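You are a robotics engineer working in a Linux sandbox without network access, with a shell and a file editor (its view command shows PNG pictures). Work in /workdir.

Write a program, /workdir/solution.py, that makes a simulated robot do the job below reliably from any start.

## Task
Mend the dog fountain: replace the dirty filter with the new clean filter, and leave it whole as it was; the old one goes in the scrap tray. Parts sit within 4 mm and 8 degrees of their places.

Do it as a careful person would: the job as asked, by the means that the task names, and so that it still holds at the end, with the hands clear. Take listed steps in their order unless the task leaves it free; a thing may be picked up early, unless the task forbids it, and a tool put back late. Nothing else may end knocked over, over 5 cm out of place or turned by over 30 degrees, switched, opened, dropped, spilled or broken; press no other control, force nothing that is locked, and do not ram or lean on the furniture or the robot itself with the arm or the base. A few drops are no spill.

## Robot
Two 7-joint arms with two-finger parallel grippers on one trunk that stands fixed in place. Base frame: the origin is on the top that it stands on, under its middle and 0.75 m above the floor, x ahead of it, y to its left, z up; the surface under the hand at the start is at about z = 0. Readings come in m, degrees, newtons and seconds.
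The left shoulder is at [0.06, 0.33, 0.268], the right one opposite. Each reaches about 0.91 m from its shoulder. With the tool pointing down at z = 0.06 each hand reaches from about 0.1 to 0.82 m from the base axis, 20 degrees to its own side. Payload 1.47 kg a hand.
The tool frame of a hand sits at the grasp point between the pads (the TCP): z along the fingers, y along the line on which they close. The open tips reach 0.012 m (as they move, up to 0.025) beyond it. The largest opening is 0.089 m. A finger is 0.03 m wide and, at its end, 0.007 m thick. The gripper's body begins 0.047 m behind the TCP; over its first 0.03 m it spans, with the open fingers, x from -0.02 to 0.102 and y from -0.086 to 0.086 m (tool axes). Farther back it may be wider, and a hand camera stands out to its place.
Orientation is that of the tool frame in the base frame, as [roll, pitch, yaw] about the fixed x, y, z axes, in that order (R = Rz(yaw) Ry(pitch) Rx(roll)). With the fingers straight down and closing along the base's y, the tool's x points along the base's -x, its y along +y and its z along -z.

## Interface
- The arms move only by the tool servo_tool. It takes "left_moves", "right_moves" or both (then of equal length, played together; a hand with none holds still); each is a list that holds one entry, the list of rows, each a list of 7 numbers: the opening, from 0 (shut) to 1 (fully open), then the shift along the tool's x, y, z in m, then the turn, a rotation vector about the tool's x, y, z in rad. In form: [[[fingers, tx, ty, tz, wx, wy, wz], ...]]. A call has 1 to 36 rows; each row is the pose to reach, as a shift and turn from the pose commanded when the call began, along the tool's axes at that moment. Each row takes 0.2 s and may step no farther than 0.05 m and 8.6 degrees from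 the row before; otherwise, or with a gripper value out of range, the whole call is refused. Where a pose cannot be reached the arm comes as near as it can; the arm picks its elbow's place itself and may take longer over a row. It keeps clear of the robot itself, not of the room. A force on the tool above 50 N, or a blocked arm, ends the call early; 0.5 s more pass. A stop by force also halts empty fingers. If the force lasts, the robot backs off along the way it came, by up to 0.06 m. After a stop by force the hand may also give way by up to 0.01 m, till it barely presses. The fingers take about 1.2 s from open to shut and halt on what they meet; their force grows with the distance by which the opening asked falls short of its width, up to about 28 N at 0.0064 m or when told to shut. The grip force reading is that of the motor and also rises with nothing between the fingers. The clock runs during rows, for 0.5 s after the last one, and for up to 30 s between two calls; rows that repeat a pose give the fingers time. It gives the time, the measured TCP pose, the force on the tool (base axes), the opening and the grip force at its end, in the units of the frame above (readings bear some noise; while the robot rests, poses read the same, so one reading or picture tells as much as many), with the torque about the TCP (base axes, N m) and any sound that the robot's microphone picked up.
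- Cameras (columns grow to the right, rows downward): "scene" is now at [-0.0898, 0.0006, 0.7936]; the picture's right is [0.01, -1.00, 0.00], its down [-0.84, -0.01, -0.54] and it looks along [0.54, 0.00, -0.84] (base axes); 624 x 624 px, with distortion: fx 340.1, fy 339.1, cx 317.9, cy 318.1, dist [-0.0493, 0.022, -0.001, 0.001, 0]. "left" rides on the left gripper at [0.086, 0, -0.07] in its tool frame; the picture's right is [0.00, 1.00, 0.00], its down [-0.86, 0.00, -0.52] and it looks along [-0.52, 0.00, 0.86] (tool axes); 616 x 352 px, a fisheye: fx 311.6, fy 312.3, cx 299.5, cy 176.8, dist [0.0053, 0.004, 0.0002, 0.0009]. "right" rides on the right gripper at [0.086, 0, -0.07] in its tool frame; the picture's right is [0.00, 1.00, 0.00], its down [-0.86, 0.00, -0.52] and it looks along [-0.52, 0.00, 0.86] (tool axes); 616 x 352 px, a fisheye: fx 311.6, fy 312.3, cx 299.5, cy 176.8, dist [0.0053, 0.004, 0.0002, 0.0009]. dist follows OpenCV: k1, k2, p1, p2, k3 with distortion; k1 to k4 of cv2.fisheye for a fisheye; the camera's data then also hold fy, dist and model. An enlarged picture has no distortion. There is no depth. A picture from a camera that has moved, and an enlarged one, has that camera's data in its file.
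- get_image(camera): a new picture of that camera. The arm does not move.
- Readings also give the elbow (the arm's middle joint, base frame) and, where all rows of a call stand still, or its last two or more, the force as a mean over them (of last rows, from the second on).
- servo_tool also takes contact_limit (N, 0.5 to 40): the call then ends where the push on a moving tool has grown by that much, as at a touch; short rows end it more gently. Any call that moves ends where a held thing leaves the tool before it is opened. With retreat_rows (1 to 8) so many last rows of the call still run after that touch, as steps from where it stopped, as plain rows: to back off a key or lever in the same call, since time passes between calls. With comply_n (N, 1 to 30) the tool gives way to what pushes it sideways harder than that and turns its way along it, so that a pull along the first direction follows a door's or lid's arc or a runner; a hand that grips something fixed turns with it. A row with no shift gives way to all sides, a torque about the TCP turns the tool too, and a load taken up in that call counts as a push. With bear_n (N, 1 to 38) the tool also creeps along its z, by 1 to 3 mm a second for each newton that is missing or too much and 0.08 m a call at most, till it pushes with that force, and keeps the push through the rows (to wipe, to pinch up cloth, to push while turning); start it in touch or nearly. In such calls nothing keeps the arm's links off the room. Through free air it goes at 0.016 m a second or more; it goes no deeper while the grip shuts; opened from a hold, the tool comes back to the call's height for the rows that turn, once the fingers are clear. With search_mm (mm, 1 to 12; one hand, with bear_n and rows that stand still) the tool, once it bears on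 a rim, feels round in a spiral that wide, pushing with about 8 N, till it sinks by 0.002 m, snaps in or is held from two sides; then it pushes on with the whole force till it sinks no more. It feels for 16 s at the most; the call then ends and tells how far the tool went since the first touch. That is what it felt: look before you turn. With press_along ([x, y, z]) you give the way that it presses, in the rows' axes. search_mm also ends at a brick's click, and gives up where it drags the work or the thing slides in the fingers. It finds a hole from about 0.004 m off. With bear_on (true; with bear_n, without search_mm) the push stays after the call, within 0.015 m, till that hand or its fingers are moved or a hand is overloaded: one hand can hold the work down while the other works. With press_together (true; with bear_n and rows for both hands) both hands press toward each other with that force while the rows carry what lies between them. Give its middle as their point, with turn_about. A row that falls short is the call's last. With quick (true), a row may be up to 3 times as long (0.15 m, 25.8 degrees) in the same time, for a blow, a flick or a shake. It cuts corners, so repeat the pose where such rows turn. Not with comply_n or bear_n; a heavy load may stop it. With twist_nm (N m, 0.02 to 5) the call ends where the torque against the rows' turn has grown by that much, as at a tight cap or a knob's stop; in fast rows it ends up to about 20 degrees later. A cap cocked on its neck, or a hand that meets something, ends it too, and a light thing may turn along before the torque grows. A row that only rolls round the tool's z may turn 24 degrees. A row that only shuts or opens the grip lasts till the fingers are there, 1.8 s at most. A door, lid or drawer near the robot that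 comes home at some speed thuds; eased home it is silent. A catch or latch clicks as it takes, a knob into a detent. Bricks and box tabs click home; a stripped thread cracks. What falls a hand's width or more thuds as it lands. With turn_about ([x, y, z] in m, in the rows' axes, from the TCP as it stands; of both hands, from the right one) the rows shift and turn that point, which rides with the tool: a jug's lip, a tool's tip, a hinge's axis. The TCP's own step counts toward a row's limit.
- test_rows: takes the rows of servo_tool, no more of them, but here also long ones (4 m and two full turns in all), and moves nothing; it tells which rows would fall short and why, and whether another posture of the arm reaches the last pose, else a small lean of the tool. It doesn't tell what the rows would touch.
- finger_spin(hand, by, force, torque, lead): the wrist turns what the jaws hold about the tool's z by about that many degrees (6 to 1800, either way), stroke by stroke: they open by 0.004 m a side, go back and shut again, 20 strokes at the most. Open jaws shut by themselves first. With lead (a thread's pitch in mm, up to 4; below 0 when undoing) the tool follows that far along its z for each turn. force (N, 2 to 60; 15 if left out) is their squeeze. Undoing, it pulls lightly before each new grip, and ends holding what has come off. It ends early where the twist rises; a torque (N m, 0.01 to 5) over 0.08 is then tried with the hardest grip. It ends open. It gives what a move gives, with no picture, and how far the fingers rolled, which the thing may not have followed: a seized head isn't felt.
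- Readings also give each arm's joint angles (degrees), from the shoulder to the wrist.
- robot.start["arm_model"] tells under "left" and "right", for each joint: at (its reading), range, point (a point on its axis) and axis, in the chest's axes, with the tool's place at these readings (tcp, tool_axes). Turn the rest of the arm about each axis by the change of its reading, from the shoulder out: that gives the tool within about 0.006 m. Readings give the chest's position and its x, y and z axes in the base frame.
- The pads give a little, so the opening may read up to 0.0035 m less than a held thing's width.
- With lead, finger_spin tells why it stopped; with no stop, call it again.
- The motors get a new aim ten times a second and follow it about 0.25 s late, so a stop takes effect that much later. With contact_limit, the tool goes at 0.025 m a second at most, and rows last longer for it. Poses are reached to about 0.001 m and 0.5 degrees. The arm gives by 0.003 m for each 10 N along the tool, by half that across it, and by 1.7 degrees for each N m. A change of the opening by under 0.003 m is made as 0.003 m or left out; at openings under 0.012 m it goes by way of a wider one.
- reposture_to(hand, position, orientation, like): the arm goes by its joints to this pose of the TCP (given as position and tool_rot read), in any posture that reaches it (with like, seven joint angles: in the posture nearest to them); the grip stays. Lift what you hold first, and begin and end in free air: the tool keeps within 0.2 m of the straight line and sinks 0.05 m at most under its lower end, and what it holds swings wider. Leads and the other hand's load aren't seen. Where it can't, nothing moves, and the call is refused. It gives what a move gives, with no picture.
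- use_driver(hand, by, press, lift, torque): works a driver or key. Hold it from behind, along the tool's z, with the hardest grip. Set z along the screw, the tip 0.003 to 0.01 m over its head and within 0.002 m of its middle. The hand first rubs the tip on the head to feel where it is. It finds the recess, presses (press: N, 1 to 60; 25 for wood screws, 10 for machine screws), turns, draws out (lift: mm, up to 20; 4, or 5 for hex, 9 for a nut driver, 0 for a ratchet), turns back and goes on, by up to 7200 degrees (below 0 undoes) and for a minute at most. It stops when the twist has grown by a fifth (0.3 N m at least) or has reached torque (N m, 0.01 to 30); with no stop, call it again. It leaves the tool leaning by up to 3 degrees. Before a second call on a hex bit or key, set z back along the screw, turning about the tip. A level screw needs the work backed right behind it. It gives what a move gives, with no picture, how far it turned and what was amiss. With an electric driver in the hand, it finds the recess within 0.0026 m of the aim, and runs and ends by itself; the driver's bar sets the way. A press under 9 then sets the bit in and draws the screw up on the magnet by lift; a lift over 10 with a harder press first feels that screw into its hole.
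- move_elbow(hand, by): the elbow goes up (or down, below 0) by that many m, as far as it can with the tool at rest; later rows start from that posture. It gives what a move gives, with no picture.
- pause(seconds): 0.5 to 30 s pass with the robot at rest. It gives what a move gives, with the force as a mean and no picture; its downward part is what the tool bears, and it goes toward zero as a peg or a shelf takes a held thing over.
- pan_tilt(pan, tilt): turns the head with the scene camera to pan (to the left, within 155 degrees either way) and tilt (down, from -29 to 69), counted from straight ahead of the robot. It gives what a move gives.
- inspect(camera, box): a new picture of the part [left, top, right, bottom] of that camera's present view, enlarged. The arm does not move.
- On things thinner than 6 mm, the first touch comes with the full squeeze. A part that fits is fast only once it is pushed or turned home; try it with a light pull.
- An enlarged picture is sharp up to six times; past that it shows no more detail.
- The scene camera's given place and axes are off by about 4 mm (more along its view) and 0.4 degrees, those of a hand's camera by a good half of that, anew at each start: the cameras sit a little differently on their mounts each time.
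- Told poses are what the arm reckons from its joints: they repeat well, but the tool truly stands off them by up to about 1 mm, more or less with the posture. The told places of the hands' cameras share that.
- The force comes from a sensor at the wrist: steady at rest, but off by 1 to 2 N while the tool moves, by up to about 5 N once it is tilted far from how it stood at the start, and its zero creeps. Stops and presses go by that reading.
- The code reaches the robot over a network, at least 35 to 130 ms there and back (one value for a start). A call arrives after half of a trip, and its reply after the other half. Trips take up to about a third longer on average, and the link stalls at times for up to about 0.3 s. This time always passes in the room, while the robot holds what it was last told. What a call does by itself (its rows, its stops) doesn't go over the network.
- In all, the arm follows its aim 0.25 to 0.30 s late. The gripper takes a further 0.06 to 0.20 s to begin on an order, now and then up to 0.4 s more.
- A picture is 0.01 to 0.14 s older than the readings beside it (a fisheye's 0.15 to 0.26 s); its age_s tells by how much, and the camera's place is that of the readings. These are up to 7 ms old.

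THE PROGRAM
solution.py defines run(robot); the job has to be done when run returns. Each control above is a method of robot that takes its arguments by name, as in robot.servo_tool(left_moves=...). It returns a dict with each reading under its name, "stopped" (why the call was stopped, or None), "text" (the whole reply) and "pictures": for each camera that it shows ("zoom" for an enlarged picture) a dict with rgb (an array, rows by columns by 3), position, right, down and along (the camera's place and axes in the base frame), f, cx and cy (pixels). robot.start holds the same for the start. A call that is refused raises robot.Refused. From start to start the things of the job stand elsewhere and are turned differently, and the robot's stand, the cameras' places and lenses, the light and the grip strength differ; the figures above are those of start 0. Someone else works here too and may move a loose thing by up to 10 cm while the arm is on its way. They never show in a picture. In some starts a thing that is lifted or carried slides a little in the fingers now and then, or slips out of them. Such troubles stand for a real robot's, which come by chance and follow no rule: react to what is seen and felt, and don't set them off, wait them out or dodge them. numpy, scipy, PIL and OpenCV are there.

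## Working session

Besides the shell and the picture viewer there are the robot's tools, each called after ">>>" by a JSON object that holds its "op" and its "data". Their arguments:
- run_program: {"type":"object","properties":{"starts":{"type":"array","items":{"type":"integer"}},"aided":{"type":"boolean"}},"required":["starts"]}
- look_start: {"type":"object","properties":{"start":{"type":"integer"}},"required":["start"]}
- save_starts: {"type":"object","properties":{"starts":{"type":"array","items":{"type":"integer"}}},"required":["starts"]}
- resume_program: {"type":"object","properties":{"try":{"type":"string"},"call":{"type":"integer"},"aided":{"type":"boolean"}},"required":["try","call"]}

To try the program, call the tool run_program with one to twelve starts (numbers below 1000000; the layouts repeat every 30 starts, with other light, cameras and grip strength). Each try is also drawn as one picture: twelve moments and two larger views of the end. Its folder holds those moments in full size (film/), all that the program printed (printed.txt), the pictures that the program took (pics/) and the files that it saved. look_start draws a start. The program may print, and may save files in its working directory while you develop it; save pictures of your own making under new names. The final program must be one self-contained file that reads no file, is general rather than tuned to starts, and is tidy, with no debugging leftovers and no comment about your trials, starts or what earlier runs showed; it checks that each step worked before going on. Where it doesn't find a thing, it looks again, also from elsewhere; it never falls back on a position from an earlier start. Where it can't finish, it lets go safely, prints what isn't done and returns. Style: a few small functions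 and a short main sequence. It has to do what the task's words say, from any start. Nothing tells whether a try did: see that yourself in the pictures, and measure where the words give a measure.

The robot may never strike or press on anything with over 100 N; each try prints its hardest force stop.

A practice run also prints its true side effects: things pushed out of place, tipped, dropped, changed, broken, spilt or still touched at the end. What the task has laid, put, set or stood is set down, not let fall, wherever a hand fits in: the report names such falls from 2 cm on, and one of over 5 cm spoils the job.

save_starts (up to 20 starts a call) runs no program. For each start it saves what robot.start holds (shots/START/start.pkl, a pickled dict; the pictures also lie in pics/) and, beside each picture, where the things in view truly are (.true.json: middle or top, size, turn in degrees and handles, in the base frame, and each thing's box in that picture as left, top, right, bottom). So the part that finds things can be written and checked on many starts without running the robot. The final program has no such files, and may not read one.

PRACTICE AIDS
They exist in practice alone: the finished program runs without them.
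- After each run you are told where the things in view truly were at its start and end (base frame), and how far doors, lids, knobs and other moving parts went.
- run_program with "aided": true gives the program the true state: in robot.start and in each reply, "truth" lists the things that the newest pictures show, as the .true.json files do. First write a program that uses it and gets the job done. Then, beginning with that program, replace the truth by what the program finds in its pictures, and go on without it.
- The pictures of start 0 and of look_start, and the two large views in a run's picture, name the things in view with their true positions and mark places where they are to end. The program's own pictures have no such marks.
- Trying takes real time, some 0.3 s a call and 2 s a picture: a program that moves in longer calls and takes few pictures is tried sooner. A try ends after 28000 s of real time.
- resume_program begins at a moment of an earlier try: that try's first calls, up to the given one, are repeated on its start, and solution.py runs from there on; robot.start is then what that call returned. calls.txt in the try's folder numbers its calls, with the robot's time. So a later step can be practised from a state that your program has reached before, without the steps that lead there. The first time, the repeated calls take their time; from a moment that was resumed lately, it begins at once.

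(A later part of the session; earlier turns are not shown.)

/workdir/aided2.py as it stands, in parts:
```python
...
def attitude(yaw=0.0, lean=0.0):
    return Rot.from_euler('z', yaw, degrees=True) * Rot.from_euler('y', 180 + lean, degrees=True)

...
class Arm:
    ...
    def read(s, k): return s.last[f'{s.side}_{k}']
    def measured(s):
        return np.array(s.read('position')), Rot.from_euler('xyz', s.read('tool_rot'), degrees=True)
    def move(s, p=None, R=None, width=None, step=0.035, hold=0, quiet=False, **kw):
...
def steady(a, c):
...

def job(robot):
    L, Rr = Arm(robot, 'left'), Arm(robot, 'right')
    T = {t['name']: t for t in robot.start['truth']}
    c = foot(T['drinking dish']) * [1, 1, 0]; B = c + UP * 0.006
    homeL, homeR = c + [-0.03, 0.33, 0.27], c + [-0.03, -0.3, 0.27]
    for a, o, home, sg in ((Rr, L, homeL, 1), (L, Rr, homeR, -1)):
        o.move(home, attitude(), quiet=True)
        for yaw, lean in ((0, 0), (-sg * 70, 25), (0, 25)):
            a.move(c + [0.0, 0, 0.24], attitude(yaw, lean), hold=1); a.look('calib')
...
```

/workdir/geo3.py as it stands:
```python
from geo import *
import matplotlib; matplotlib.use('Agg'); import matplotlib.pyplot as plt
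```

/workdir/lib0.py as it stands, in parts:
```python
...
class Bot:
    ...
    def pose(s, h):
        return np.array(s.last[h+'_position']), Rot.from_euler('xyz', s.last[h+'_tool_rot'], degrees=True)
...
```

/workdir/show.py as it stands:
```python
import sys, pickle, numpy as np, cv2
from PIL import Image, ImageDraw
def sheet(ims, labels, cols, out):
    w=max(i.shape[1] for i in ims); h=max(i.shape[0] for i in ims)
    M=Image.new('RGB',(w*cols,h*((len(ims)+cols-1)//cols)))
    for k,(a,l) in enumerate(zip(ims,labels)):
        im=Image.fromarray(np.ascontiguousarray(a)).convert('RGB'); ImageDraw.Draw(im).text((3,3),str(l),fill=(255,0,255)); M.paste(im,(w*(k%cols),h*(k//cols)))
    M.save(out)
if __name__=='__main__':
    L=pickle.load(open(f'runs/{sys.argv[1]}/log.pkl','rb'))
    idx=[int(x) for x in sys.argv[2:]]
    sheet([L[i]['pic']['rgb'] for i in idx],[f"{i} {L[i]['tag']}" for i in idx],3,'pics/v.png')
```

View /workdir/pics/v.png

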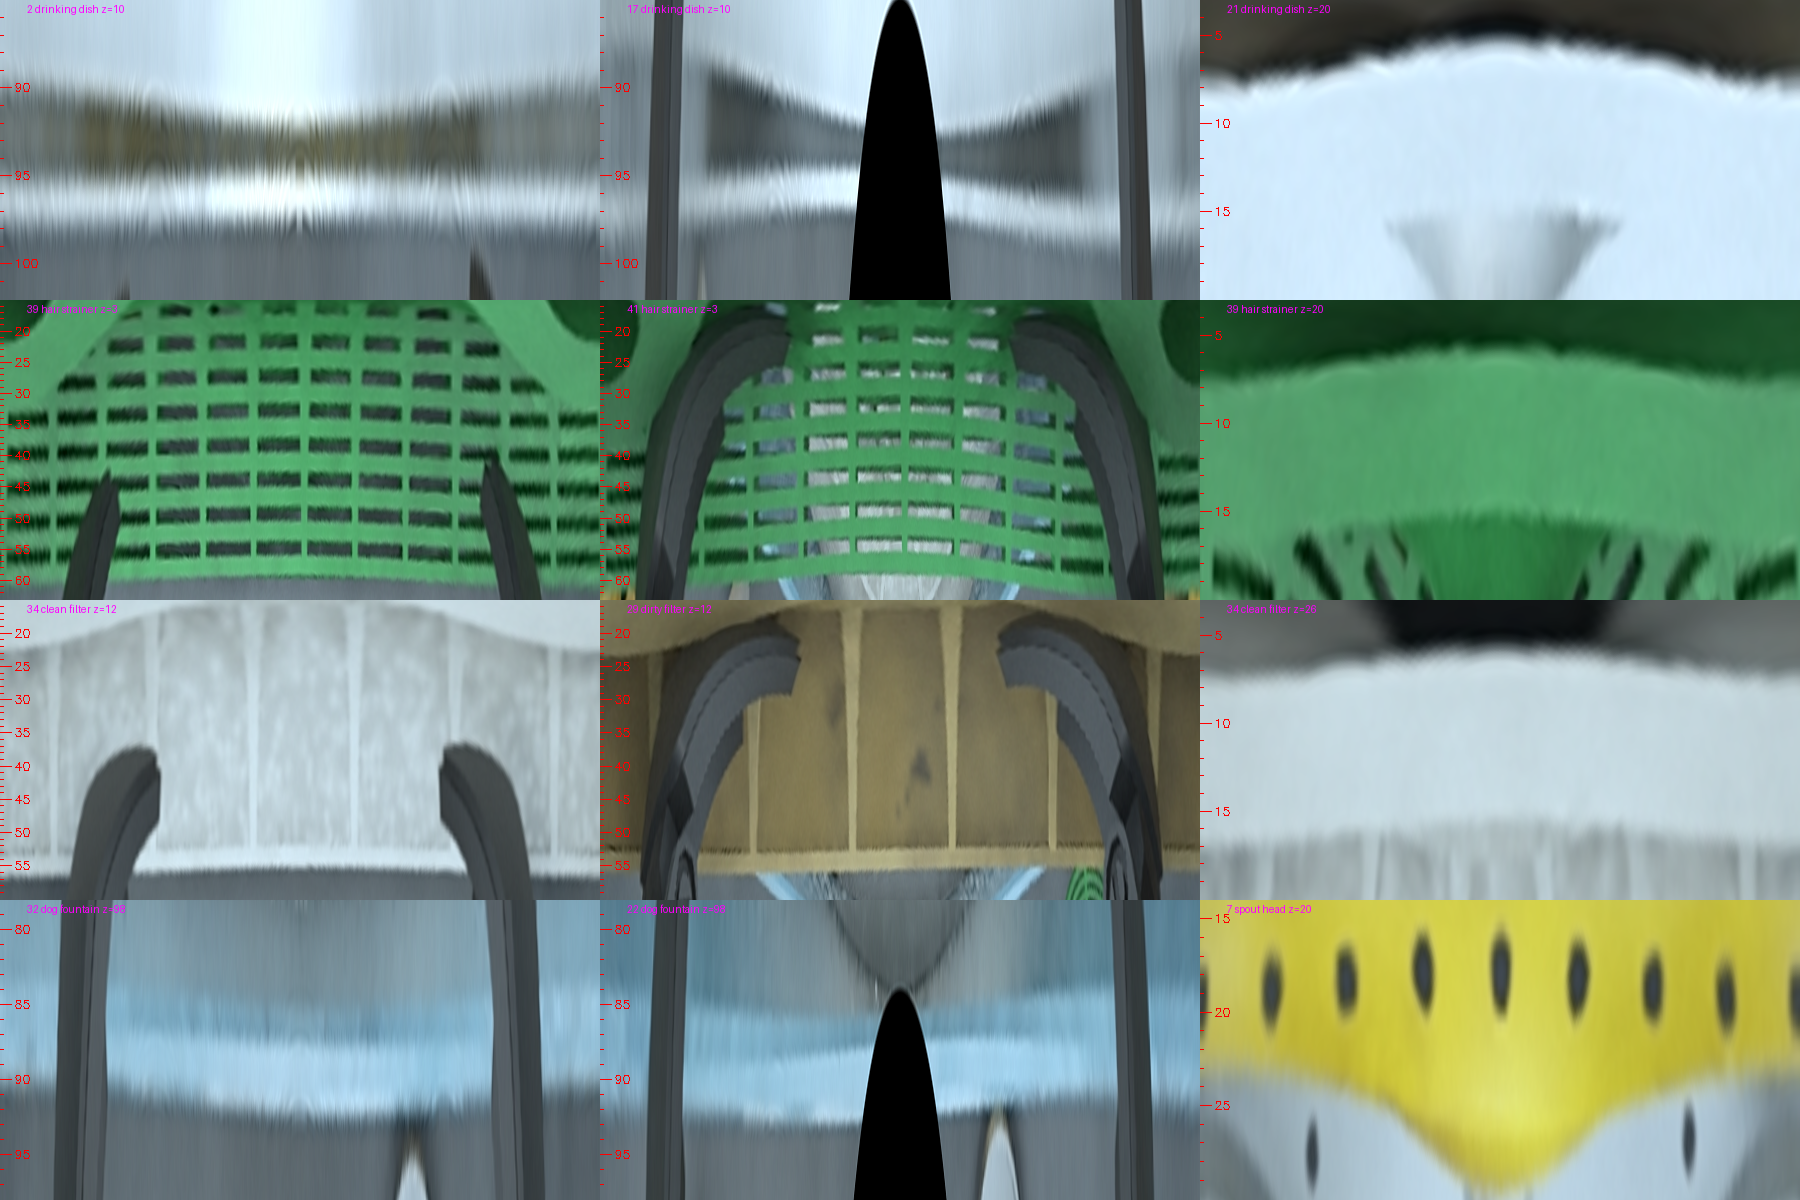

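```bash
cd /workdir && rm geo3.py && cat > vis.py <<'E'
from collections import namedtuple

import cv2
import numpy as np
from scipy import ndimage
from scipy.optimize import least_squares
from scipy.spatial.transform import Rotation as Rot

MM = 0.001
UP = np.array([0.0, 0.0, 1.0])
BOARD = 6 * MM  # top of the work board

# ---------------------------------------------------------------- the parts

# Colour tones, as weights of red, green and blue.
LIGHT, GREEN, YELLOW, RED = np.array([[.33, .34, .33], [-.5, 1, -.5], [.5, .5, -1], [1, -.5, -.5]])


def circle(radius, top, tone, count=48, low=None, at=(0, 0)):
    """Edge points (x, y, low, top, outward normal, tone that rises inward) of a disc or a wall, in mm."""
    turn = (np.arange(count) + 0.5) * 2 * np.pi / count
    low = top if low is None else low
    return [[at[0] + radius * c, at[1] + radius * s, low, top, c, s, *tone] for c, s in zip(np.cos(turn), np.sin(turn))]


def dots(count, orbit, radius, top):
    """Edge points of a ring of dark dots."""
    turn = np.arange(count) * 2 * np.pi / count
    return [edge for at in zip(orbit * np.cos(turn), orbit * np.sin(turn)) for edge in circle(radius, top, -LIGHT, 6, at=at)]


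def spokes(count, radii, half, top, tone):
    """Edge points on both sides of radial bars."""
    turn = np.arange(count) * 2 * np.pi / count
    return [[r * c - side * half * s, r * s + side * half * c, top, top, -side * s, side * c, *tone]
            for c, s in zip(np.cos(turn), np.sin(turn)) for r in radii for side in (-1, 1)]


def square(half, top, tone):
    """Edge points of a square."""
    return [[half * c - t * s, half * s + t * c, top, top, c, s, *tone]
            for c, s in ((1, 0), (0, 1), (-1, 0), (0, -1)) for t in np.linspace(-0.8, 0.8, 12) * half]


def filter_edges(tone):
    return circle(55.2, 12.5, tone, 72, low=0) + circle(6.5, 26, -LIGHT, 24) + spokes(6, (30, 38, 46), 1.7, 12.5, LIGHT)


# face: height of the main outline; period: the turn after which the part looks the same.
Part = namedtuple('Part', 'name edges radius face period')
HEAD = Part('spout head', dots(8, 18, 1.8, 23.5) + circle(24.6, 19, YELLOW, 24, low=14), 25, 22, 45)
TUBE = Part('spout tube', circle(12, 30, LIGHT, 40, low=0), 12, 30, 0)
DISH = Part('drinking dish', dots(24, 80, 2.6, 5) + circle(95, 4.5, LIGHT), 97, 5, 15)
STRAINER = Part('hair strainer', circle(59.5, 4, GREEN, 72, low=0) + circle(6.5, 20, -LIGHT, 24)
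                + spokes(12, (44.5, 55.5), 1, 4, GREEN), 60, 4, 30)
DIRTY = Part('dirty filter', filter_edges(YELLOW), 55, 12.5, 60)
CLEAN = Part('clean filter', filter_edges(LIGHT), 55, 12.5, 60)
BOWL = Part('dog fountain', circle(91.7, 97.5, LIGHT, 96), 92, 97.5, 0)
TRAY = Part('scrap tray', square(75, 24, RED), 106, 24, 90)

# ---------------------------------------------------------------- seeing

# foot: middle of the underside; turn: rotation; match: share of the part's edges that the picture bears out.
Pose = namedtuple('Pose', 'foot turn match')


class View:
    """A picture and the camera that took it."""

    def __init__(self, picture, shift=0.0, turn=Rot.identity()):
        self.picture, self.rgb = picture, picture['rgb'].astype(np.float32)
        self.eye = picture['position'] + shift
        self.axes = turn.apply([picture['right'], picture['down'], picture['along']])

    def pixels(self, points):
        """Where points of the base frame lie in the picture."""
        lens, k = self.picture, self.picture['dist']
        x, y, z = np.moveaxis((points - self.eye) @ self.axes.T, -1, 0)
        off_axis = np.hypot(x, y) + 1e-12
        angle = np.arctan2(off_axis, z)
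        if lens['model'] == 'fisheye':
            scale = angle * np.polyval([*k[::-1], 1], angle ** 2) / off_axis
            x, y = x * scale, y * scale
        else:
            x, y = np.array([x, y]) * np.tan(np.minimum(angle, 1.1)) / off_axis
            rr = x * x + y * y
            scale = np.polyval([k[4], k[1], k[0], 1], rr) + 2 * (k[2] * y + k[3] * x)
            x, y = x * scale + k[3] * rr, y * scale + k[2] * rr
        return np.stack([lens['f'] * x + lens['cx'], lens['fy'] * y + lens['cy']], -1)

    def colours(self, pixels):
        """The colours at a 2-d array of pixel places; outside the picture there are no edges."""
        return cv2.remap(self.rgb, pixels.astype(np.float32), None, cv2.INTER_LINEAR, borderValue=(np.nan,) * 3)

    def from_above(self, centre, cells, step):
        """The level plane round centre as a square picture, with the points that it shows."""
        line = np.arange(-cells, cells + 1) * step
        points = centre + np.stack(np.meshgrid(line, line, 0.0, indexing='ij'), -1)[:, :, 0]
        return self.colours(self.pixels(points)), points


def yawed(degrees):
    return Rot.from_euler('z', degrees, degrees=True)


def guesses(view, part, near, span, count=3):
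    """The level poses within span of near, and as high, at which the part's outline matches best."""
    edges = np.array([edge for edge in part.edges if abs(edge[3] - part.face) < 4])
    step = float(np.clip(part.radius / 35, 1, 1.5))
    cells, border = int(span / MM / step), int(part.radius / step) + 2
    image, points = view.from_above(near + UP * part.face * MM, cells + border, step * MM)
    image = cv2.GaussianBlur(image, None, 0.9)
    tones, tone_of = np.unique(edges[:, 6:], axis=0, return_inverse=True)
    slopes = np.array([np.gradient(image @ tone) / (image.mean(-1) + 30) for tone in tones], np.float32)
    slopes = np.nan_to_num(slopes / (np.linalg.norm(slopes, axis=1, keepdims=True) + 0.02))
    yaws = np.linspace(-0.5, 0.5, int(np.radians(part.period) * part.radius / step / 2) + 2)[1:] * part.period
    size = 2 * cells + 1
    scores = np.zeros((len(yaws), size, size), np.float32)
    for score, yaw in zip(scores, yaws):
        turn = yawed(yaw).as_matrix()[:2, :2].T
        corners = np.rint(edges[:, :2] @ turn / step).astype(int) + border
        for (i, j), (nx, ny), slope in zip(corners, (edges[:, 4:6] @ turn).tolist(), tone_of.ravel()):
            score -= nx * slopes[slope, 0, i:i + size, j:j + size] + ny * slopes[slope, 1, i:i + size, j:j + size]
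    best = scores.max(0)
    peaks = np.argwhere(best == ndimage.maximum_filter(best, 7))
    peaks = peaks[np.argsort(-best[tuple(peaks.T)])[:count]]
    return [Pose(points[i + border, j + border] - UP * part.face * MM, yawed(yaws[scores[:, i, j].argmax()]), 0)
            for i, j in peaks]


def edge_offsets(view, pixels, normals, tones, reach):
    """How far along each normal the edge of that tone lies, in pixels, and how clear it is (0 to 1)."""
    along = np.arange(-reach - 1.5, reach + 1.6, 0.5)
    colours = view.colours(pixels[:, None] + along[:, None] * normals[:, None])
    level = np.einsum('nsc,nc->ns', colours, tones)
    fall = np.nan_to_num((level[:, :-4] - level[:, 4:]) / (colours.mean((1, 2))[:, None] + 30))
    along = along[2:-2]
    best = 1 + np.argmax((np.cbrt(fall) * (1 - 0.3 * (along / reach) ** 2))[:, 1:-1], axis=1)
    before, peak, after = (fall[np.arange(len(best)), best + k] for k in (-1, 0, 1))
    offsets = along[best] + 0.25 * np.clip((after - before) / np.maximum(2 * peak - before - after, 1e-6), -2, 2)
    return offsets, np.clip(peak / 0.04 - 0.3, 0, 1)


def fitted(view, part, pose, free='xyzc', reaches=(5, 3, 2, 1.5)):
    """The pose refined on the part's edges. free names what may change: x, y, z and the turns a, b, c about them."""
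    edges = np.array(part.edges)
    axes = np.eye(6)[['xyzabc'.index(name) for name in free]]
    foot, turn = pose.foot, pose.turn
    for reach in reaches:
        eye = turn.inv().apply(view.eye - foot) / MM
        facing = ((eye[:2] - edges[:, :2]) * edges[:, 4:6]).sum(1) > 0
        points = np.c_[edges[:, :2], np.where(facing, edges[:, 2], edges[:, 3])] * MM

        def moved(change):
            change = change @ axes
            return foot + change[:3] * MM, Rot.from_rotvec(change[3:], degrees=True) * turn

        def drawn(change, aside=0.0):
            place, rotation = moved(change)
            return view.pixels(place + rotation.apply(points + aside))

        still = np.zeros(len(free))
        pixels = drawn(still)
        tangents = drawn(still, np.c_[-edges[:, 5], edges[:, 4], np.zeros(len(edges))] * 1e-5) - pixels
        normals = tangents[:, ::-1] * [-1, 1] / np.linalg.norm(tangents, axis=1, keepdims=True)
        offsets, clear = edge_offsets(view, pixels, normals, edges[:, 6:], reach)
        gaps = lambda change: ((drawn(change) - pixels) * normals).sum(1) - offsets
        change = least_squares(lambda c: np.r_[clear * gaps(c), 0.05 * c], still, loss='cauchy', f_scale=reach / 6,
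                               max_nfev=12).x
        match = np.mean(clear * (abs(gaps(change)) < 0.9))
        foot, turn = moved(change)
    return Pose(foot, turn, match)


def locate(view, part, near, span, free='xyzc'):
    """The best pose of a part that rests within span of near."""
    return max((fitted(view, part, guess, free) for guess in guesses(view, part, near, span)), key=lambda p: p.match)
E
cat > evalvis.py <<'E'
import pickle, glob, sys, time
from vis import *
from show import sheet
np.set_printoptions(linewidth=200,suppress=True,precision=2)
C=pickle.load(open('calib_db.pkl','rb'))
PARTS={p.name:p for p in (HEAD,TUBE,DISH,STRAINER,DIRTY,CLEAN,BOWL,TRAY)}
def view(f,e):
    x=C[f,e['side']]; T=Rot.from_euler('xyz',e['rot'],degrees=True)
    return View(e['pic'],T.apply(x[:3]/1000),Rot.from_rotvec(T.apply(x[3:6]),degrees=True))
def tfoot(t): return np.array([*t['centre'][:2],t['foot_top_z'][0]])
def draw(v,part,pose):
    im=cv2.resize(v.picture['rgb'],None,fx=1,fy=1); E=np.array(part.edges); eye=pose.turn.inv().apply(v.eye-pose.foot)/MM
    facing=((eye[:2]-E[:,:2])*E[:,4:6]).sum(1)>0
    for u in v.pixels(pose.foot+pose.turn.apply(np.c_[E[:,:2],np.where(facing,E[:,2],E[:,3])]*MM)):
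        if np.all(np.isfinite(u)) and abs(u).max()<2000: cv2.circle(im,(int(round(u[0])),int(round(u[1]))),1,(255,0,255),-1)
    return im
def wrap(a,p): return (a+p/2)%p-p/2 if p else 0
if __name__=='__main__':
  rng=np.random.default_rng(0)
  for name in sys.argv[1:] or PARTS:
    part=PARTS[name]; R={}; bad=[]
    for f in sorted(glob.glob('runs/012*/log.pkl')):
        L=pickle.load(open(f,'rb'))
        for i,e in enumerate(L):
            kind=e['tag'].split()[0]
            if name=='dog fountain': ok=e['tag'] in ('empty','fitted clean filter','above dirty filter','above hair strainer','fitted hair strainer') and abs(e['tool'][1]-e['truth'].get(name,{'centre':[9,9]})['centre'][1])<0.02
            elif name=='scrap tray': ok=e['tag'] in ('left dirty filter','held dirty filter') and e['tool'][1]<-0.2
            else: ok=kind in ('above','close','left','fitted') and e['tag'].endswith(name)
            t=e['truth'].get(name)
            if not ok or t is None or t['tilt']>1: continue
            v=view(f,e); t0=time.time()
            p=locate(v,part,tfoot(t)+[*rng.uniform(-0.04,0.04,2),rng.uniform(-0.002,0.002)],0.06,'xyzc' if name!='spout tube' else 'xyz')
            err=[*(p.foot-tfoot(t))*1000,wrap(p.turn.as_rotvec(degrees=True)[2]-t['yaw'],part.period),p.match,time.time()-t0]
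            key=kind+(' on' if tfoot(t)[2]>0.05 else ' off')
            if np.abs(err[:3]).max()>2.5 or abs(err[3])>3 or p.match<0.4: bad.append((draw(v,part,p),f'{f[9:-8]} {i} {key} {np.array(err)}'))
            R.setdefault(key,[]).append(err)
    for k,r in R.items():
        r=np.array(r); print(name,k,len(r),'med',np.median(r,0),'mad',1.5*np.median(abs(r-np.median(r,0)),0)[:4],'minmatch',r[:,4].min().round(2))
    print('  bad',len(bad))
    if bad: sheet([b[0] for b in bad[:9]],[b[1] for b in bad[:9]],3,f'pics/bad_{name.split()[1]}_{name[0]}.png')
E
python3 evalvis.py
```

```text
spout head above on 12 med [-1.32  0.08 -0.11 -0.07  0.96  0.06] mad [0.33 0.27 0.47 0.07] minmatch 0.93
spout head close on 12 med [-1.38 -0.08  0.12 -0.02  0.85  0.06] mad [0.37 0.31 0.62 0.15] minmatch 0.81
spout head left off 12 med [-2.06  0.3   0.86  0.12  0.92  0.06] mad [0.45 0.61 0.72 0.13] minmatch 0.88
spout head above off 6 med [-1.34  0.33  0.81  0.09  0.9   0.06] mad [0.75 0.59 0.67 0.12] minmatch 0.89
spout head close off 6 med [-1.33 -0.03  0.63  0.01  0.82  0.06] mad [0.45 0.82 0.39 0.1 ] minmatch 0.78
spout head fitted on 5 med [-1.01  0.1   0.91  0.08  0.96  0.06] mad [0.61 0.21 1.05 0.14] minmatch 0.92
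  bad 1
spout tube above on 4 med [ 1.72  0.08 -2.7   0.    0.59  0.05] mad [0.74 0.23 1.83 0.  ] minmatch 0.42
spout tube close on 4 med [78.7   1.47 -1.58  0.    0.43  0.05] mad [18.61 38.54  4.45  0.  ] minmatch 0.33
spout tube left off 4 med [-0.85  0.19 -0.07  0.    0.97  0.04] mad [0.16 0.25 0.5  0.  ] minmatch 0.95
spout tube above off 2 med [ 1.41  0.28 -1.53  0.    0.97  0.05] mad [0.99 0.26 2.46 0.  ] minmatch 0.95
spout tube close off 2 med [1.02 0.19 0.09 0.   0.84 0.04] mad [1.97 0.1  0.06 0.  ] minmatch 0.83
spout tube fitted on 2 med [20.76 -9.86 -0.68  0.    0.47  0.05] mad [28.94 15.24  4.04  0.  ] minmatch 0.35
  bad 10
drinking dish above on 12 med [-0.36  0.02 -0.42  0.41  0.7   0.09] mad [0.28 0.65 0.42 0.07] minmatch 0.63
drinking dish close on 12 med [-0.2   0.15 -0.48  0.37  0.59  0.09] mad [0.56 0.46 0.25 0.06] minmatch 0.49
drinking dish left off 12 med [-0.32 -0.14 -0.7   0.41  0.7   0.08] mad [0.76 0.4  0.26 0.12] minmatch 0.66
drinking dish above off 12 med [ 0.06  0.04 -0.35  0.38  0.7   0.08] mad [0.56 0.57 0.33 0.15] minmatch 0.67
drinking dish close off 12 med [ 0.15 -0.05 -0.26  0.33  0.61  0.09] mad [0.4  0.3  0.63 0.17] minmatch 0.49
drinking dish fitted on 6 med [-0.36  0.51 -0.24  0.39  0.7   0.08] mad [0.63 0.36 0.39 0.19] minmatch 0.65
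  bad 0
hair strainer above on 12 med [0.3  0.2  0.53 0.35 0.66 0.08] mad [0.41 0.34 0.48 0.35] minmatch 0.58
hair strainer close on 12 med [0.37 0.18 0.67 0.27 0.55 0.08] mad [0.67 0.32 0.44 0.28] minmatch 0.49
hair strainer left off 12 med [-0.05  0.13  0.64  0.35  0.84  0.08] mad [0.56 0.74 0.34 0.5 ] minmatch 0.79
hair strainer above off 12 med [ 0.06  0.19  0.77 -0.14  0.83  0.08] mad [0.34 0.37 0.44 0.37] minmatch 0.77
hair strainer close off 12 med [ 0.18 -0.15  0.85  0.26  0.73  0.08] mad [0.36 0.24 0.33 0.37] minmatch 0.64
hair strainer fitted on 12 med [ 0.01 -0.06  0.26  0.59  0.68  0.08] mad [0.65 0.27 0.47 0.43] minmatch 0.62
  bad 2
dirty filter above on 12 med [0.58 0.3  0.12 0.3  0.72 0.08] mad [0.6  0.16 0.19 0.09] minmatch 0.69
dirty filter close on 12 med [0.64 0.35 0.54 0.25 0.64 0.08] mad [0.46 0.13 0.28 0.14] minmatch 0.62
dirty filter left off 12 med [-0.05 -0.3   0.76  0.15  0.64  0.08] mad [0.39 0.23 0.32 0.24] minmatch 0.61
  bad 1
clean filter above off 13 med [ 0.33  0.13  1.42 -0.07  0.87  0.08] mad [0.15 0.41 0.58 0.29] minmatch 0.85
clean filter close off 13 med [ 0.36  0.28  1.3  -0.01  0.83  0.08] mad [0.33 0.37 0.26 0.36] minmatch 0.8
clean filter fitted on 12 med [ 0.04  0.19  0.72 -0.07  0.85  0.08] mad [0.39 0.44 0.34 0.34] minmatch 0.81
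  bad 1
dog fountain above off 24 med [-0.13  0.25  0.68  0.    0.76  0.06] mad [0.55 0.21 0.3  0.  ] minmatch 0.65
dog fountain empty off 12 med [ 0.14 -0.09  0.5   0.    0.84  0.06] mad [0.27 0.56 0.67 0.  ] minmatch 0.83
dog fountain fitted off 24 med [-0.12  0.16  0.64  0.    0.81  0.06] mad [0.52 0.48 0.41 0.  ] minmatch 0.77
  bad 0
scrap tray held off 12 med [0.18 0.14 2.28 0.1  0.71 0.07] mad [0.15 0.19 0.48 0.05] minmatch 0.71
scrap tray left off 12 med [-0.09  0.02  1.97  0.09  0.83  0.07] mad [0.16 0.28 0.32 0.07] minmatch 0.81
  bad 4
```

```bash
cd /workdir && python3 - <<'E'
lib=open('aided2.py').read()
lib=lib[:lib.index('def job(robot)')]
exp='''
DOTS = Part('spout head', dots(8, 18, 1.8, 23.5), 25, 22, 45)
np.set_printoptions(linewidth=200,suppress=True,precision=2)
def rel(a, tag):
    pic = a.robot.get_image(camera=a.side)['pictures'][a.side]; v = View(pic)
    p, R = a.measured()
    d = locate(v, DISH, C0 + UP * 0.104, 0.02); d = fitted(v, DISH, d, 'xyzabc')
    h = locate(v, DOTS, p - UP * 0.0303, 0.02, 'xyzabc')
    print(tag, 'tool', p * 1000, 'dish', d.foot * 1000, d.turn.as_rotvec(degrees=True), round(d.match, 2), 'head-tool', (h.foot - p) * 1000, h.turn.as_rotvec(degrees=True), round(h.match, 2), 'head-dish', (h.foot - d.foot) * 1000)
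    return d, h
def job(robot):
    global C0
    L, Rr = Arm(robot, 'left'), Arm(robot, 'right')
    T = {t['name']: t for t in robot.start['truth']}
    C0 = c = foot(T['drinking dish']) * [1, 1, 0]
    Rr.move(c + [-0.03, -0.3, 0.27], attitude(), quiet=True)
    steady(Rr, c)
    L.move(c + UP * 0.24, attitude(), width=0.07, hold=1); L.move(c + UP * 0.1853, step=0.01, hold=1)
    rel(L, 'before')
    L.move(width=0); rel(L, 'gripped')
    for k in range(20):
        r = L.move(L.p + UP * 0.001, quiet=True); print(round((L.measured()[0][2] - 0.1853) * 1000, 1), L.read('wrist_force'), 'pop' in r['text'], end=' | ')
    print()
    L.move(L.p + UP * 0.02, hold=1); rel(L, 'off')
    robot.get_image(camera='right')
    r = robot.get_image(camera='right'); v = View(r['pictures']['right'])
    for z in (0.2, 0.15):
        u = v.pixels(c + UP * z)
        try: robot.inspect(camera='right', box=[int(u[0] - 50), max(0, int(u[1] - 50)), int(u[0] + 50), max(100, int(u[1] + 50))])
        except Exception as e: print(u, e)
    L.move(L.p - UP * 0.02 + UP * 0.002, hold=1)
    d, h = rel(L, 'hover')
    base = L.p + (d.foot - h.foot) * [1, 1, 0]; base[2] = 0.1853 + 0.013
    for off in [(0, 0), (0.5, 0), (1, 0), (1.5, 0), (-0.5, 0), (-1, 0), (-1.5, 0), (0, 0.5), (0, 1), (0, 1.5), (0, -0.5), (0, -1), (0, -1.5)]:
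        q = base + [off[0] * 0.001, off[1] * 0.001, 0]
        L.move(q + UP * 0.003, quiet=True); L.move(q, hold=1, quiet=True)
        p0 = L.measured()[0]
        r = L.move(q - UP * 0.009, step=0.001, contact_limit=2, quiet=True)
        print('TAP', off, 'hover', (p0 - base) * 1000, 'end', (L.measured()[0] - [*base[:2], 0.1853]) * 1000, L.read('wrist_force'))
        rel(L, '    ')
        L.move(q + UP * 0.003, hold=1, quiet=True)

def run(robot):
    job(robot)
'''
open('solution.py','w').write(open('vis.py').read()+'\n'+lib+exp)
E
```

```text
(no output)
```

>>> {"op": "run_program", "data": {"starts": [11,6], "aided": true}}

```text
start 11: the program ran to its end; ended at 100 s after 104 calls; force stops 0; side effects: fountain head is still touched; fountain dish is still touched; picture: runs/013_start11/film.png
truly, at the start (base frame, m): clean filter middle [0.417, 0.394, 0.019], turned -117.0 degrees; drinking dish middle [0.336, 0.0, 0.114], turned -90.0 degrees; spout tube middle [0.336, 0.0, 0.144], turned -90.0 degrees; spout head middle [0.336, 0.0, 0.166], turned -90.0 degrees; fountain scrap top [0.436, -0.36, 0.01], turned -90.0 degrees; dog fountain middle [0.336, 0.0, 0.077], turned -90.0 degrees; grey work board middle [0.366, 0.0, 0.003], turned -90.0 degrees
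truly, at the end (base frame, m): clean filter middle [0.417, 0.394, 0.019], turned -117.0 degrees; drinking dish middle [0.337, 0.0, 0.114], turned -90.0 degrees; spout tube middle [0.336, 0.0, 0.144], turned -90.0 degrees; spout head middle [0.337, -0.001, 0.181], turned -90.0 degrees; dog fountain middle [0.336, 0.0, 0.077], turned -90.0 degrees; grey work board middle [0.366, 0.0, 0.003], turned -90.0 degrees; scrap tray middle [0.436, -0.36, 0.019], turned -90.0 degrees; yellow t-shirt middle [0.692, -0.009, 0.032], its own corners (two of the hem, then the upper outer ends) [[0.771, -0.005, 0.001], [0.699, -0.013, 0.001], [0.643, 0.089, 0.001], [0.747, -0.086, 0.001]], the middle of its top edge [0.608, 0.013, 0.005], 21% lying open
ish [-1.56 -0.64 60.84]
74.4 l [0.3365, 0.0005, 0.1948] [-180.0, 0.1, -180.0] F [-0.1, -0.2, 0.3] w 0.0499 gf 26.8 stopped in row 7 (left hand): the force on the tool changed by as much 
TAP (0, 0.5) hover [ 0.45 -0.39 -0.1 ] end [-0.35 -0.09  9.5 ] [-0.1, -0.2, 0.3]
     tool [336.5   0.5 194.8] dish [340.56   1.27  97.64] [0.11 0.35 0.32] 0.49 head-tool [  4.01   1.02 -36.9 ] [ 0.16 -1.18  0.08] 0.79 head-dish [-0.04  0.25 60.25]
79.4 l [0.3369, 0.0013, 0.1952] [-180.0, 0.1, -180.0] F [-0.4, -0.6, 0.3] w 0.0499 gf 27.5 stopped in row 7 (left hand): the force on the tool changed by as much 
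TAP (0, 1) hover [-0.05  0.81 -0.2 ] end [0.05 0.71 9.9 ] [-0.4, -0.6, 0.3]
     tool [336.9   1.3 195.2] dish [331.18  -8.52 106.57] [ 2.74 -1.37  8.39] 0.19 head-tool [  3.87   0.67 -36.92] [ 0.08 -1.06  0.03] 0.79 head-dish [ 9.59 10.49 51.71]
84.1 l [0.3368, 0.0013, 0.1951] [-180.0, 0.1, -180.0] F [-0.1, -0.4, 0.5] w 0.0499 gf 27.3 stopped in row 5 (left hand): the force on the tool changed by as much 
TAP (0, 1.5) hover [-0.35  0.81 -0.4 ] end [-0.05  0.71  9.8 ] [-0.1, -0.4, 0.5]
     tool [336.8   1.3 195.1] dish [340.43   1.26 101.18] [-3.21 -1.52  0.07] 0.4 head-tool [  3.76   0.68 -36.82] [ 0.12 -0.86  0.04] 0.77 head-dish [ 0.13  0.71 57.1 ]
89.0 l [0.3368, -0.0006, 0.195] [-180.0, 0.1, -180.0] F [0.0, 0.1, 0.7] w 0.0499 gf 26.8 stopped in row 6 (left hand): the force on the tool changed by as much 
TAP (0, -0.5) hover [-0.15 -1.29 -0.2 ] end [-0.05 -1.19  9.7 ] [0.0, 0.1, 0.7]
     tool [336.8  -0.6 195. ] dish [339.91   0.64 101.95] [-3.11  0.04  0.06] 0.36 head-tool [  3.91   0.83 -37.04] [ 0.18 -0.97  0.02] 0.79 head-dish [ 0.8  -0.41 56.01]
93.9 l [0.3369, -0.0007, 0.195] [-180.0, 0.0, -180.0] F [-0.3, 0.2, 0.7] w 0.0499 gf 27.0 stopped in row 6 (left hand): the force on the tool changed by as much 
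TAP (0, -1) hover [ 0.05 -1.19  0.5 ] end [ 0.05 -1.29  9.7 ] [-0.3, 0.2, 0.7]
     tool [336.9  -0.7 195. ] dish [340.13   0.59 102.11] [-3.26  0.35  0.22] 0.37 head-tool [  3.75   0.86 -36.81] [ 0.13 -0.83  0.07] 0.79 head-dish [ 0.51 -0.43 56.08]
98.8 l [0.3371, -0.0019, 0.1956] [-180.0, 0.1, -180.0] F [0.0, 0.0, 0.5] w 0.0499 gf 27.6 stopped in row 6 (left hand): the force on the tool changed by as much 
TAP (0, -1.5) hover [ 0.05 -1.99  0.7 ] end [ 0.25 -2.49 10.3 ] [0.0, 0.0, 0.5]
     tool [337.1  -1.9 195.6] dish [331.84  12.25 104.4 ] [-0.65 -0.9  -6.44] 0.18 head-tool [  3.97   1.3  -37.02] [ 0.33 -0.91  0.09] 0.81 head-dish [  9.23 -12.86  54.18]

start 6: the program ran to its end; ended at 96 s after 104 calls; force stops 0; side effects: fountain head is still touched; fountain dish is still touched; picture: runs/013_start6/film.png
truly, at the start (base frame, m): clean filter middle [0.373, 0.256, 0.019], turned -88.0 degrees; drinking dish middle [0.336, 0.0, 0.114], turned -90.0 degrees; spout tube middle [0.336, 0.0, 0.144], turned -90.0 degrees; spout head middle [0.336, 0.0, 0.166], turned -90.0 degrees; fountain scrap top [0.436, -0.36, 0.01], turned -90.0 degrees; dog fountain middle [0.336, 0.0, 0.077], turned -90.0 degrees; grey work board middle [0.366, 0.0, 0.003], turned -90.0 degrees
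truly, at the end (base frame, m): clean filter middle [0.373, 0.256, 0.019], turned -88.0 degrees; drinking dish middle [0.337, 0.0, 0.114], turned -90.0 degrees; spout tube middle [0.336, 0.0, 0.144], turned -90.0 degrees; spout head middle [0.336, -0.001, 0.181], turned -90.0 degrees; dog fountain middle [0.336, 0.0, 0.077], turned -90.0 degrees; grey work board middle [0.366, 0.0, 0.003], turned -90.0 degrees; scrap tray middle [0.436, -0.36, 0.019], turned -90.0 degrees; yellow t-shirt middle [0.692, -0.009, 0.032], its own corners (two of the hem, then the upper outer ends) [[0.771, -0.005, 0.001], [0.699, -0.013, 0.001], [0.643, 0.089, 0.001], [0.747, -0.086, 0.001]], the middle of its top edge [0.608, 0.013, 0.005], 21% lying open
.13 -0.15] 0.83 head-dish [-0.99 -0.27 60.21]
70.9 l [0.3362, -0.0003, 0.1949] [-179.8, 0.1, 180.0] F [0.3, 0.2, 0.8] w 0.0502 gf 27.6 stopped in row 6 (left hand): the force on the tool changed by as much 
TAP (0, 0.5) hover [-0.09  0.8   0.  ] end [-0.19  0.2   9.6 ] [0.3, 0.2, 0.8]
     tool [336.2  -0.3 194.9] dish [335.1   -0.76 101.74] [-0.21  0.68  0.19] 0.52 head-tool [ -1.03  -0.44 -33.28] [-0.46  0.17 -0.1 ] 0.83 head-dish [ 0.07  0.02 59.87]
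75.8 l [0.3363, 0.0007, 0.1951] [-179.8, 0.1, 180.0] F [0.5, -0.1, 1.0] w 0.0502 gf 27.0 stopped in row 6 (left hand): the force on the tool changed by as much 
TAP (0, 1) hover [0.31 1.3  0.7 ] end [-0.09  1.2   9.8 ] [0.5, -0.1, 1.0]
     tool [336.3   0.7 195.1] dish [335.23  -0.81 101.52] [-0.06  0.75  0.23] 0.52 head-tool [ -0.97  -0.58 -33.36] [-0.49  0.14 -0.13] 0.83 head-dish [ 0.1   0.92 60.22]
80.8 l [0.3364, 0.0007, 0.1953] [-179.8, 0.1, 180.0] F [0.5, 0.1, 0.5] w 0.0502 gf 27.6 stopped in row 7 (left hand): the force on the tool changed by as much 
TAP (0, 1.5) hover [0.11 1.6  0.3 ] end [ 0.01  1.2  10.  ] [0.5, 0.1, 0.5]
     tool [336.4   0.7 195.3] dish [335.2   -0.77 101.41] [0.14 1.08 0.25] 0.49 head-tool [ -1.29  -0.53 -33.49] [-0.54  0.25 -0.16] 0.83 head-dish [-0.09  0.94 60.4 ]
85.4 l [0.3361, -0.0009, 0.1957] [-179.8, 0.1, 180.0] F [0.6, 0.2, 0.6] w 0.0502 gf 27.7 stopped in row 5 (left hand): the force on the tool changed by as much 
TAP (0, -0.5) hover [-0.39 -0.3  -0.2 ] end [-0.29 -0.4  10.4 ] [0.6, 0.2, 0.6]
     tool [336.1  -0.9 195.7] dish [335.35  -0.83 101.67] [-0.12  0.63  0.21] 0.52 head-tool [ -1.19  -0.82 -33.39] [-0.42  0.23 -0.16] 0.83 head-dish [-0.43 -0.88 60.63]
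90.0 l [0.3361, -0.0013, 0.1955] [-179.8, 0.1, 180.0] F [0.5, 0.4, 0.5] w 0.0502 gf 27.4 stopped in row 5 (left hand): the force on the tool changed by as much 
TAP (0, -1) hover [-0.39 -0.7   0.4 ] end [-0.29 -0.8  10.2 ] [0.5, 0.4, 0.5]
     tool [336.1  -1.3 195.5] dish [335.36  -0.94 101.71] [-0.16  0.6   0.2 ] 0.53 head-tool [ -1.15  -0.63 -33.1 ] [-0.43  0.19 -0.19] 0.83 head-dish [-0.42 -0.99 60.69]
94.6 l [0.3362, -0.0017, 0.196] [-179.9, 0.1, 180.0] F [0.0, 0.7, 0.7] w 0.0502 gf 27.3 stopped in row 5 (left hand): the force on the tool changed by as much 
TAP (0, -1.5) hover [-0.19 -0.8   0.2 ] end [-0.19 -1.2  10.7 ] [0.0, 0.7, 0.7]
     tool [336.2  -1.7 196. ] dish [335.72  -0.84 101.6 ] [-0.27  0.31  0.15] 0.5 head-tool [ -0.97  -0.48 -33.42] [-0.41  0.24 -0.14] 0.83 head-dish [-0.49 -1.34 60.97]
```

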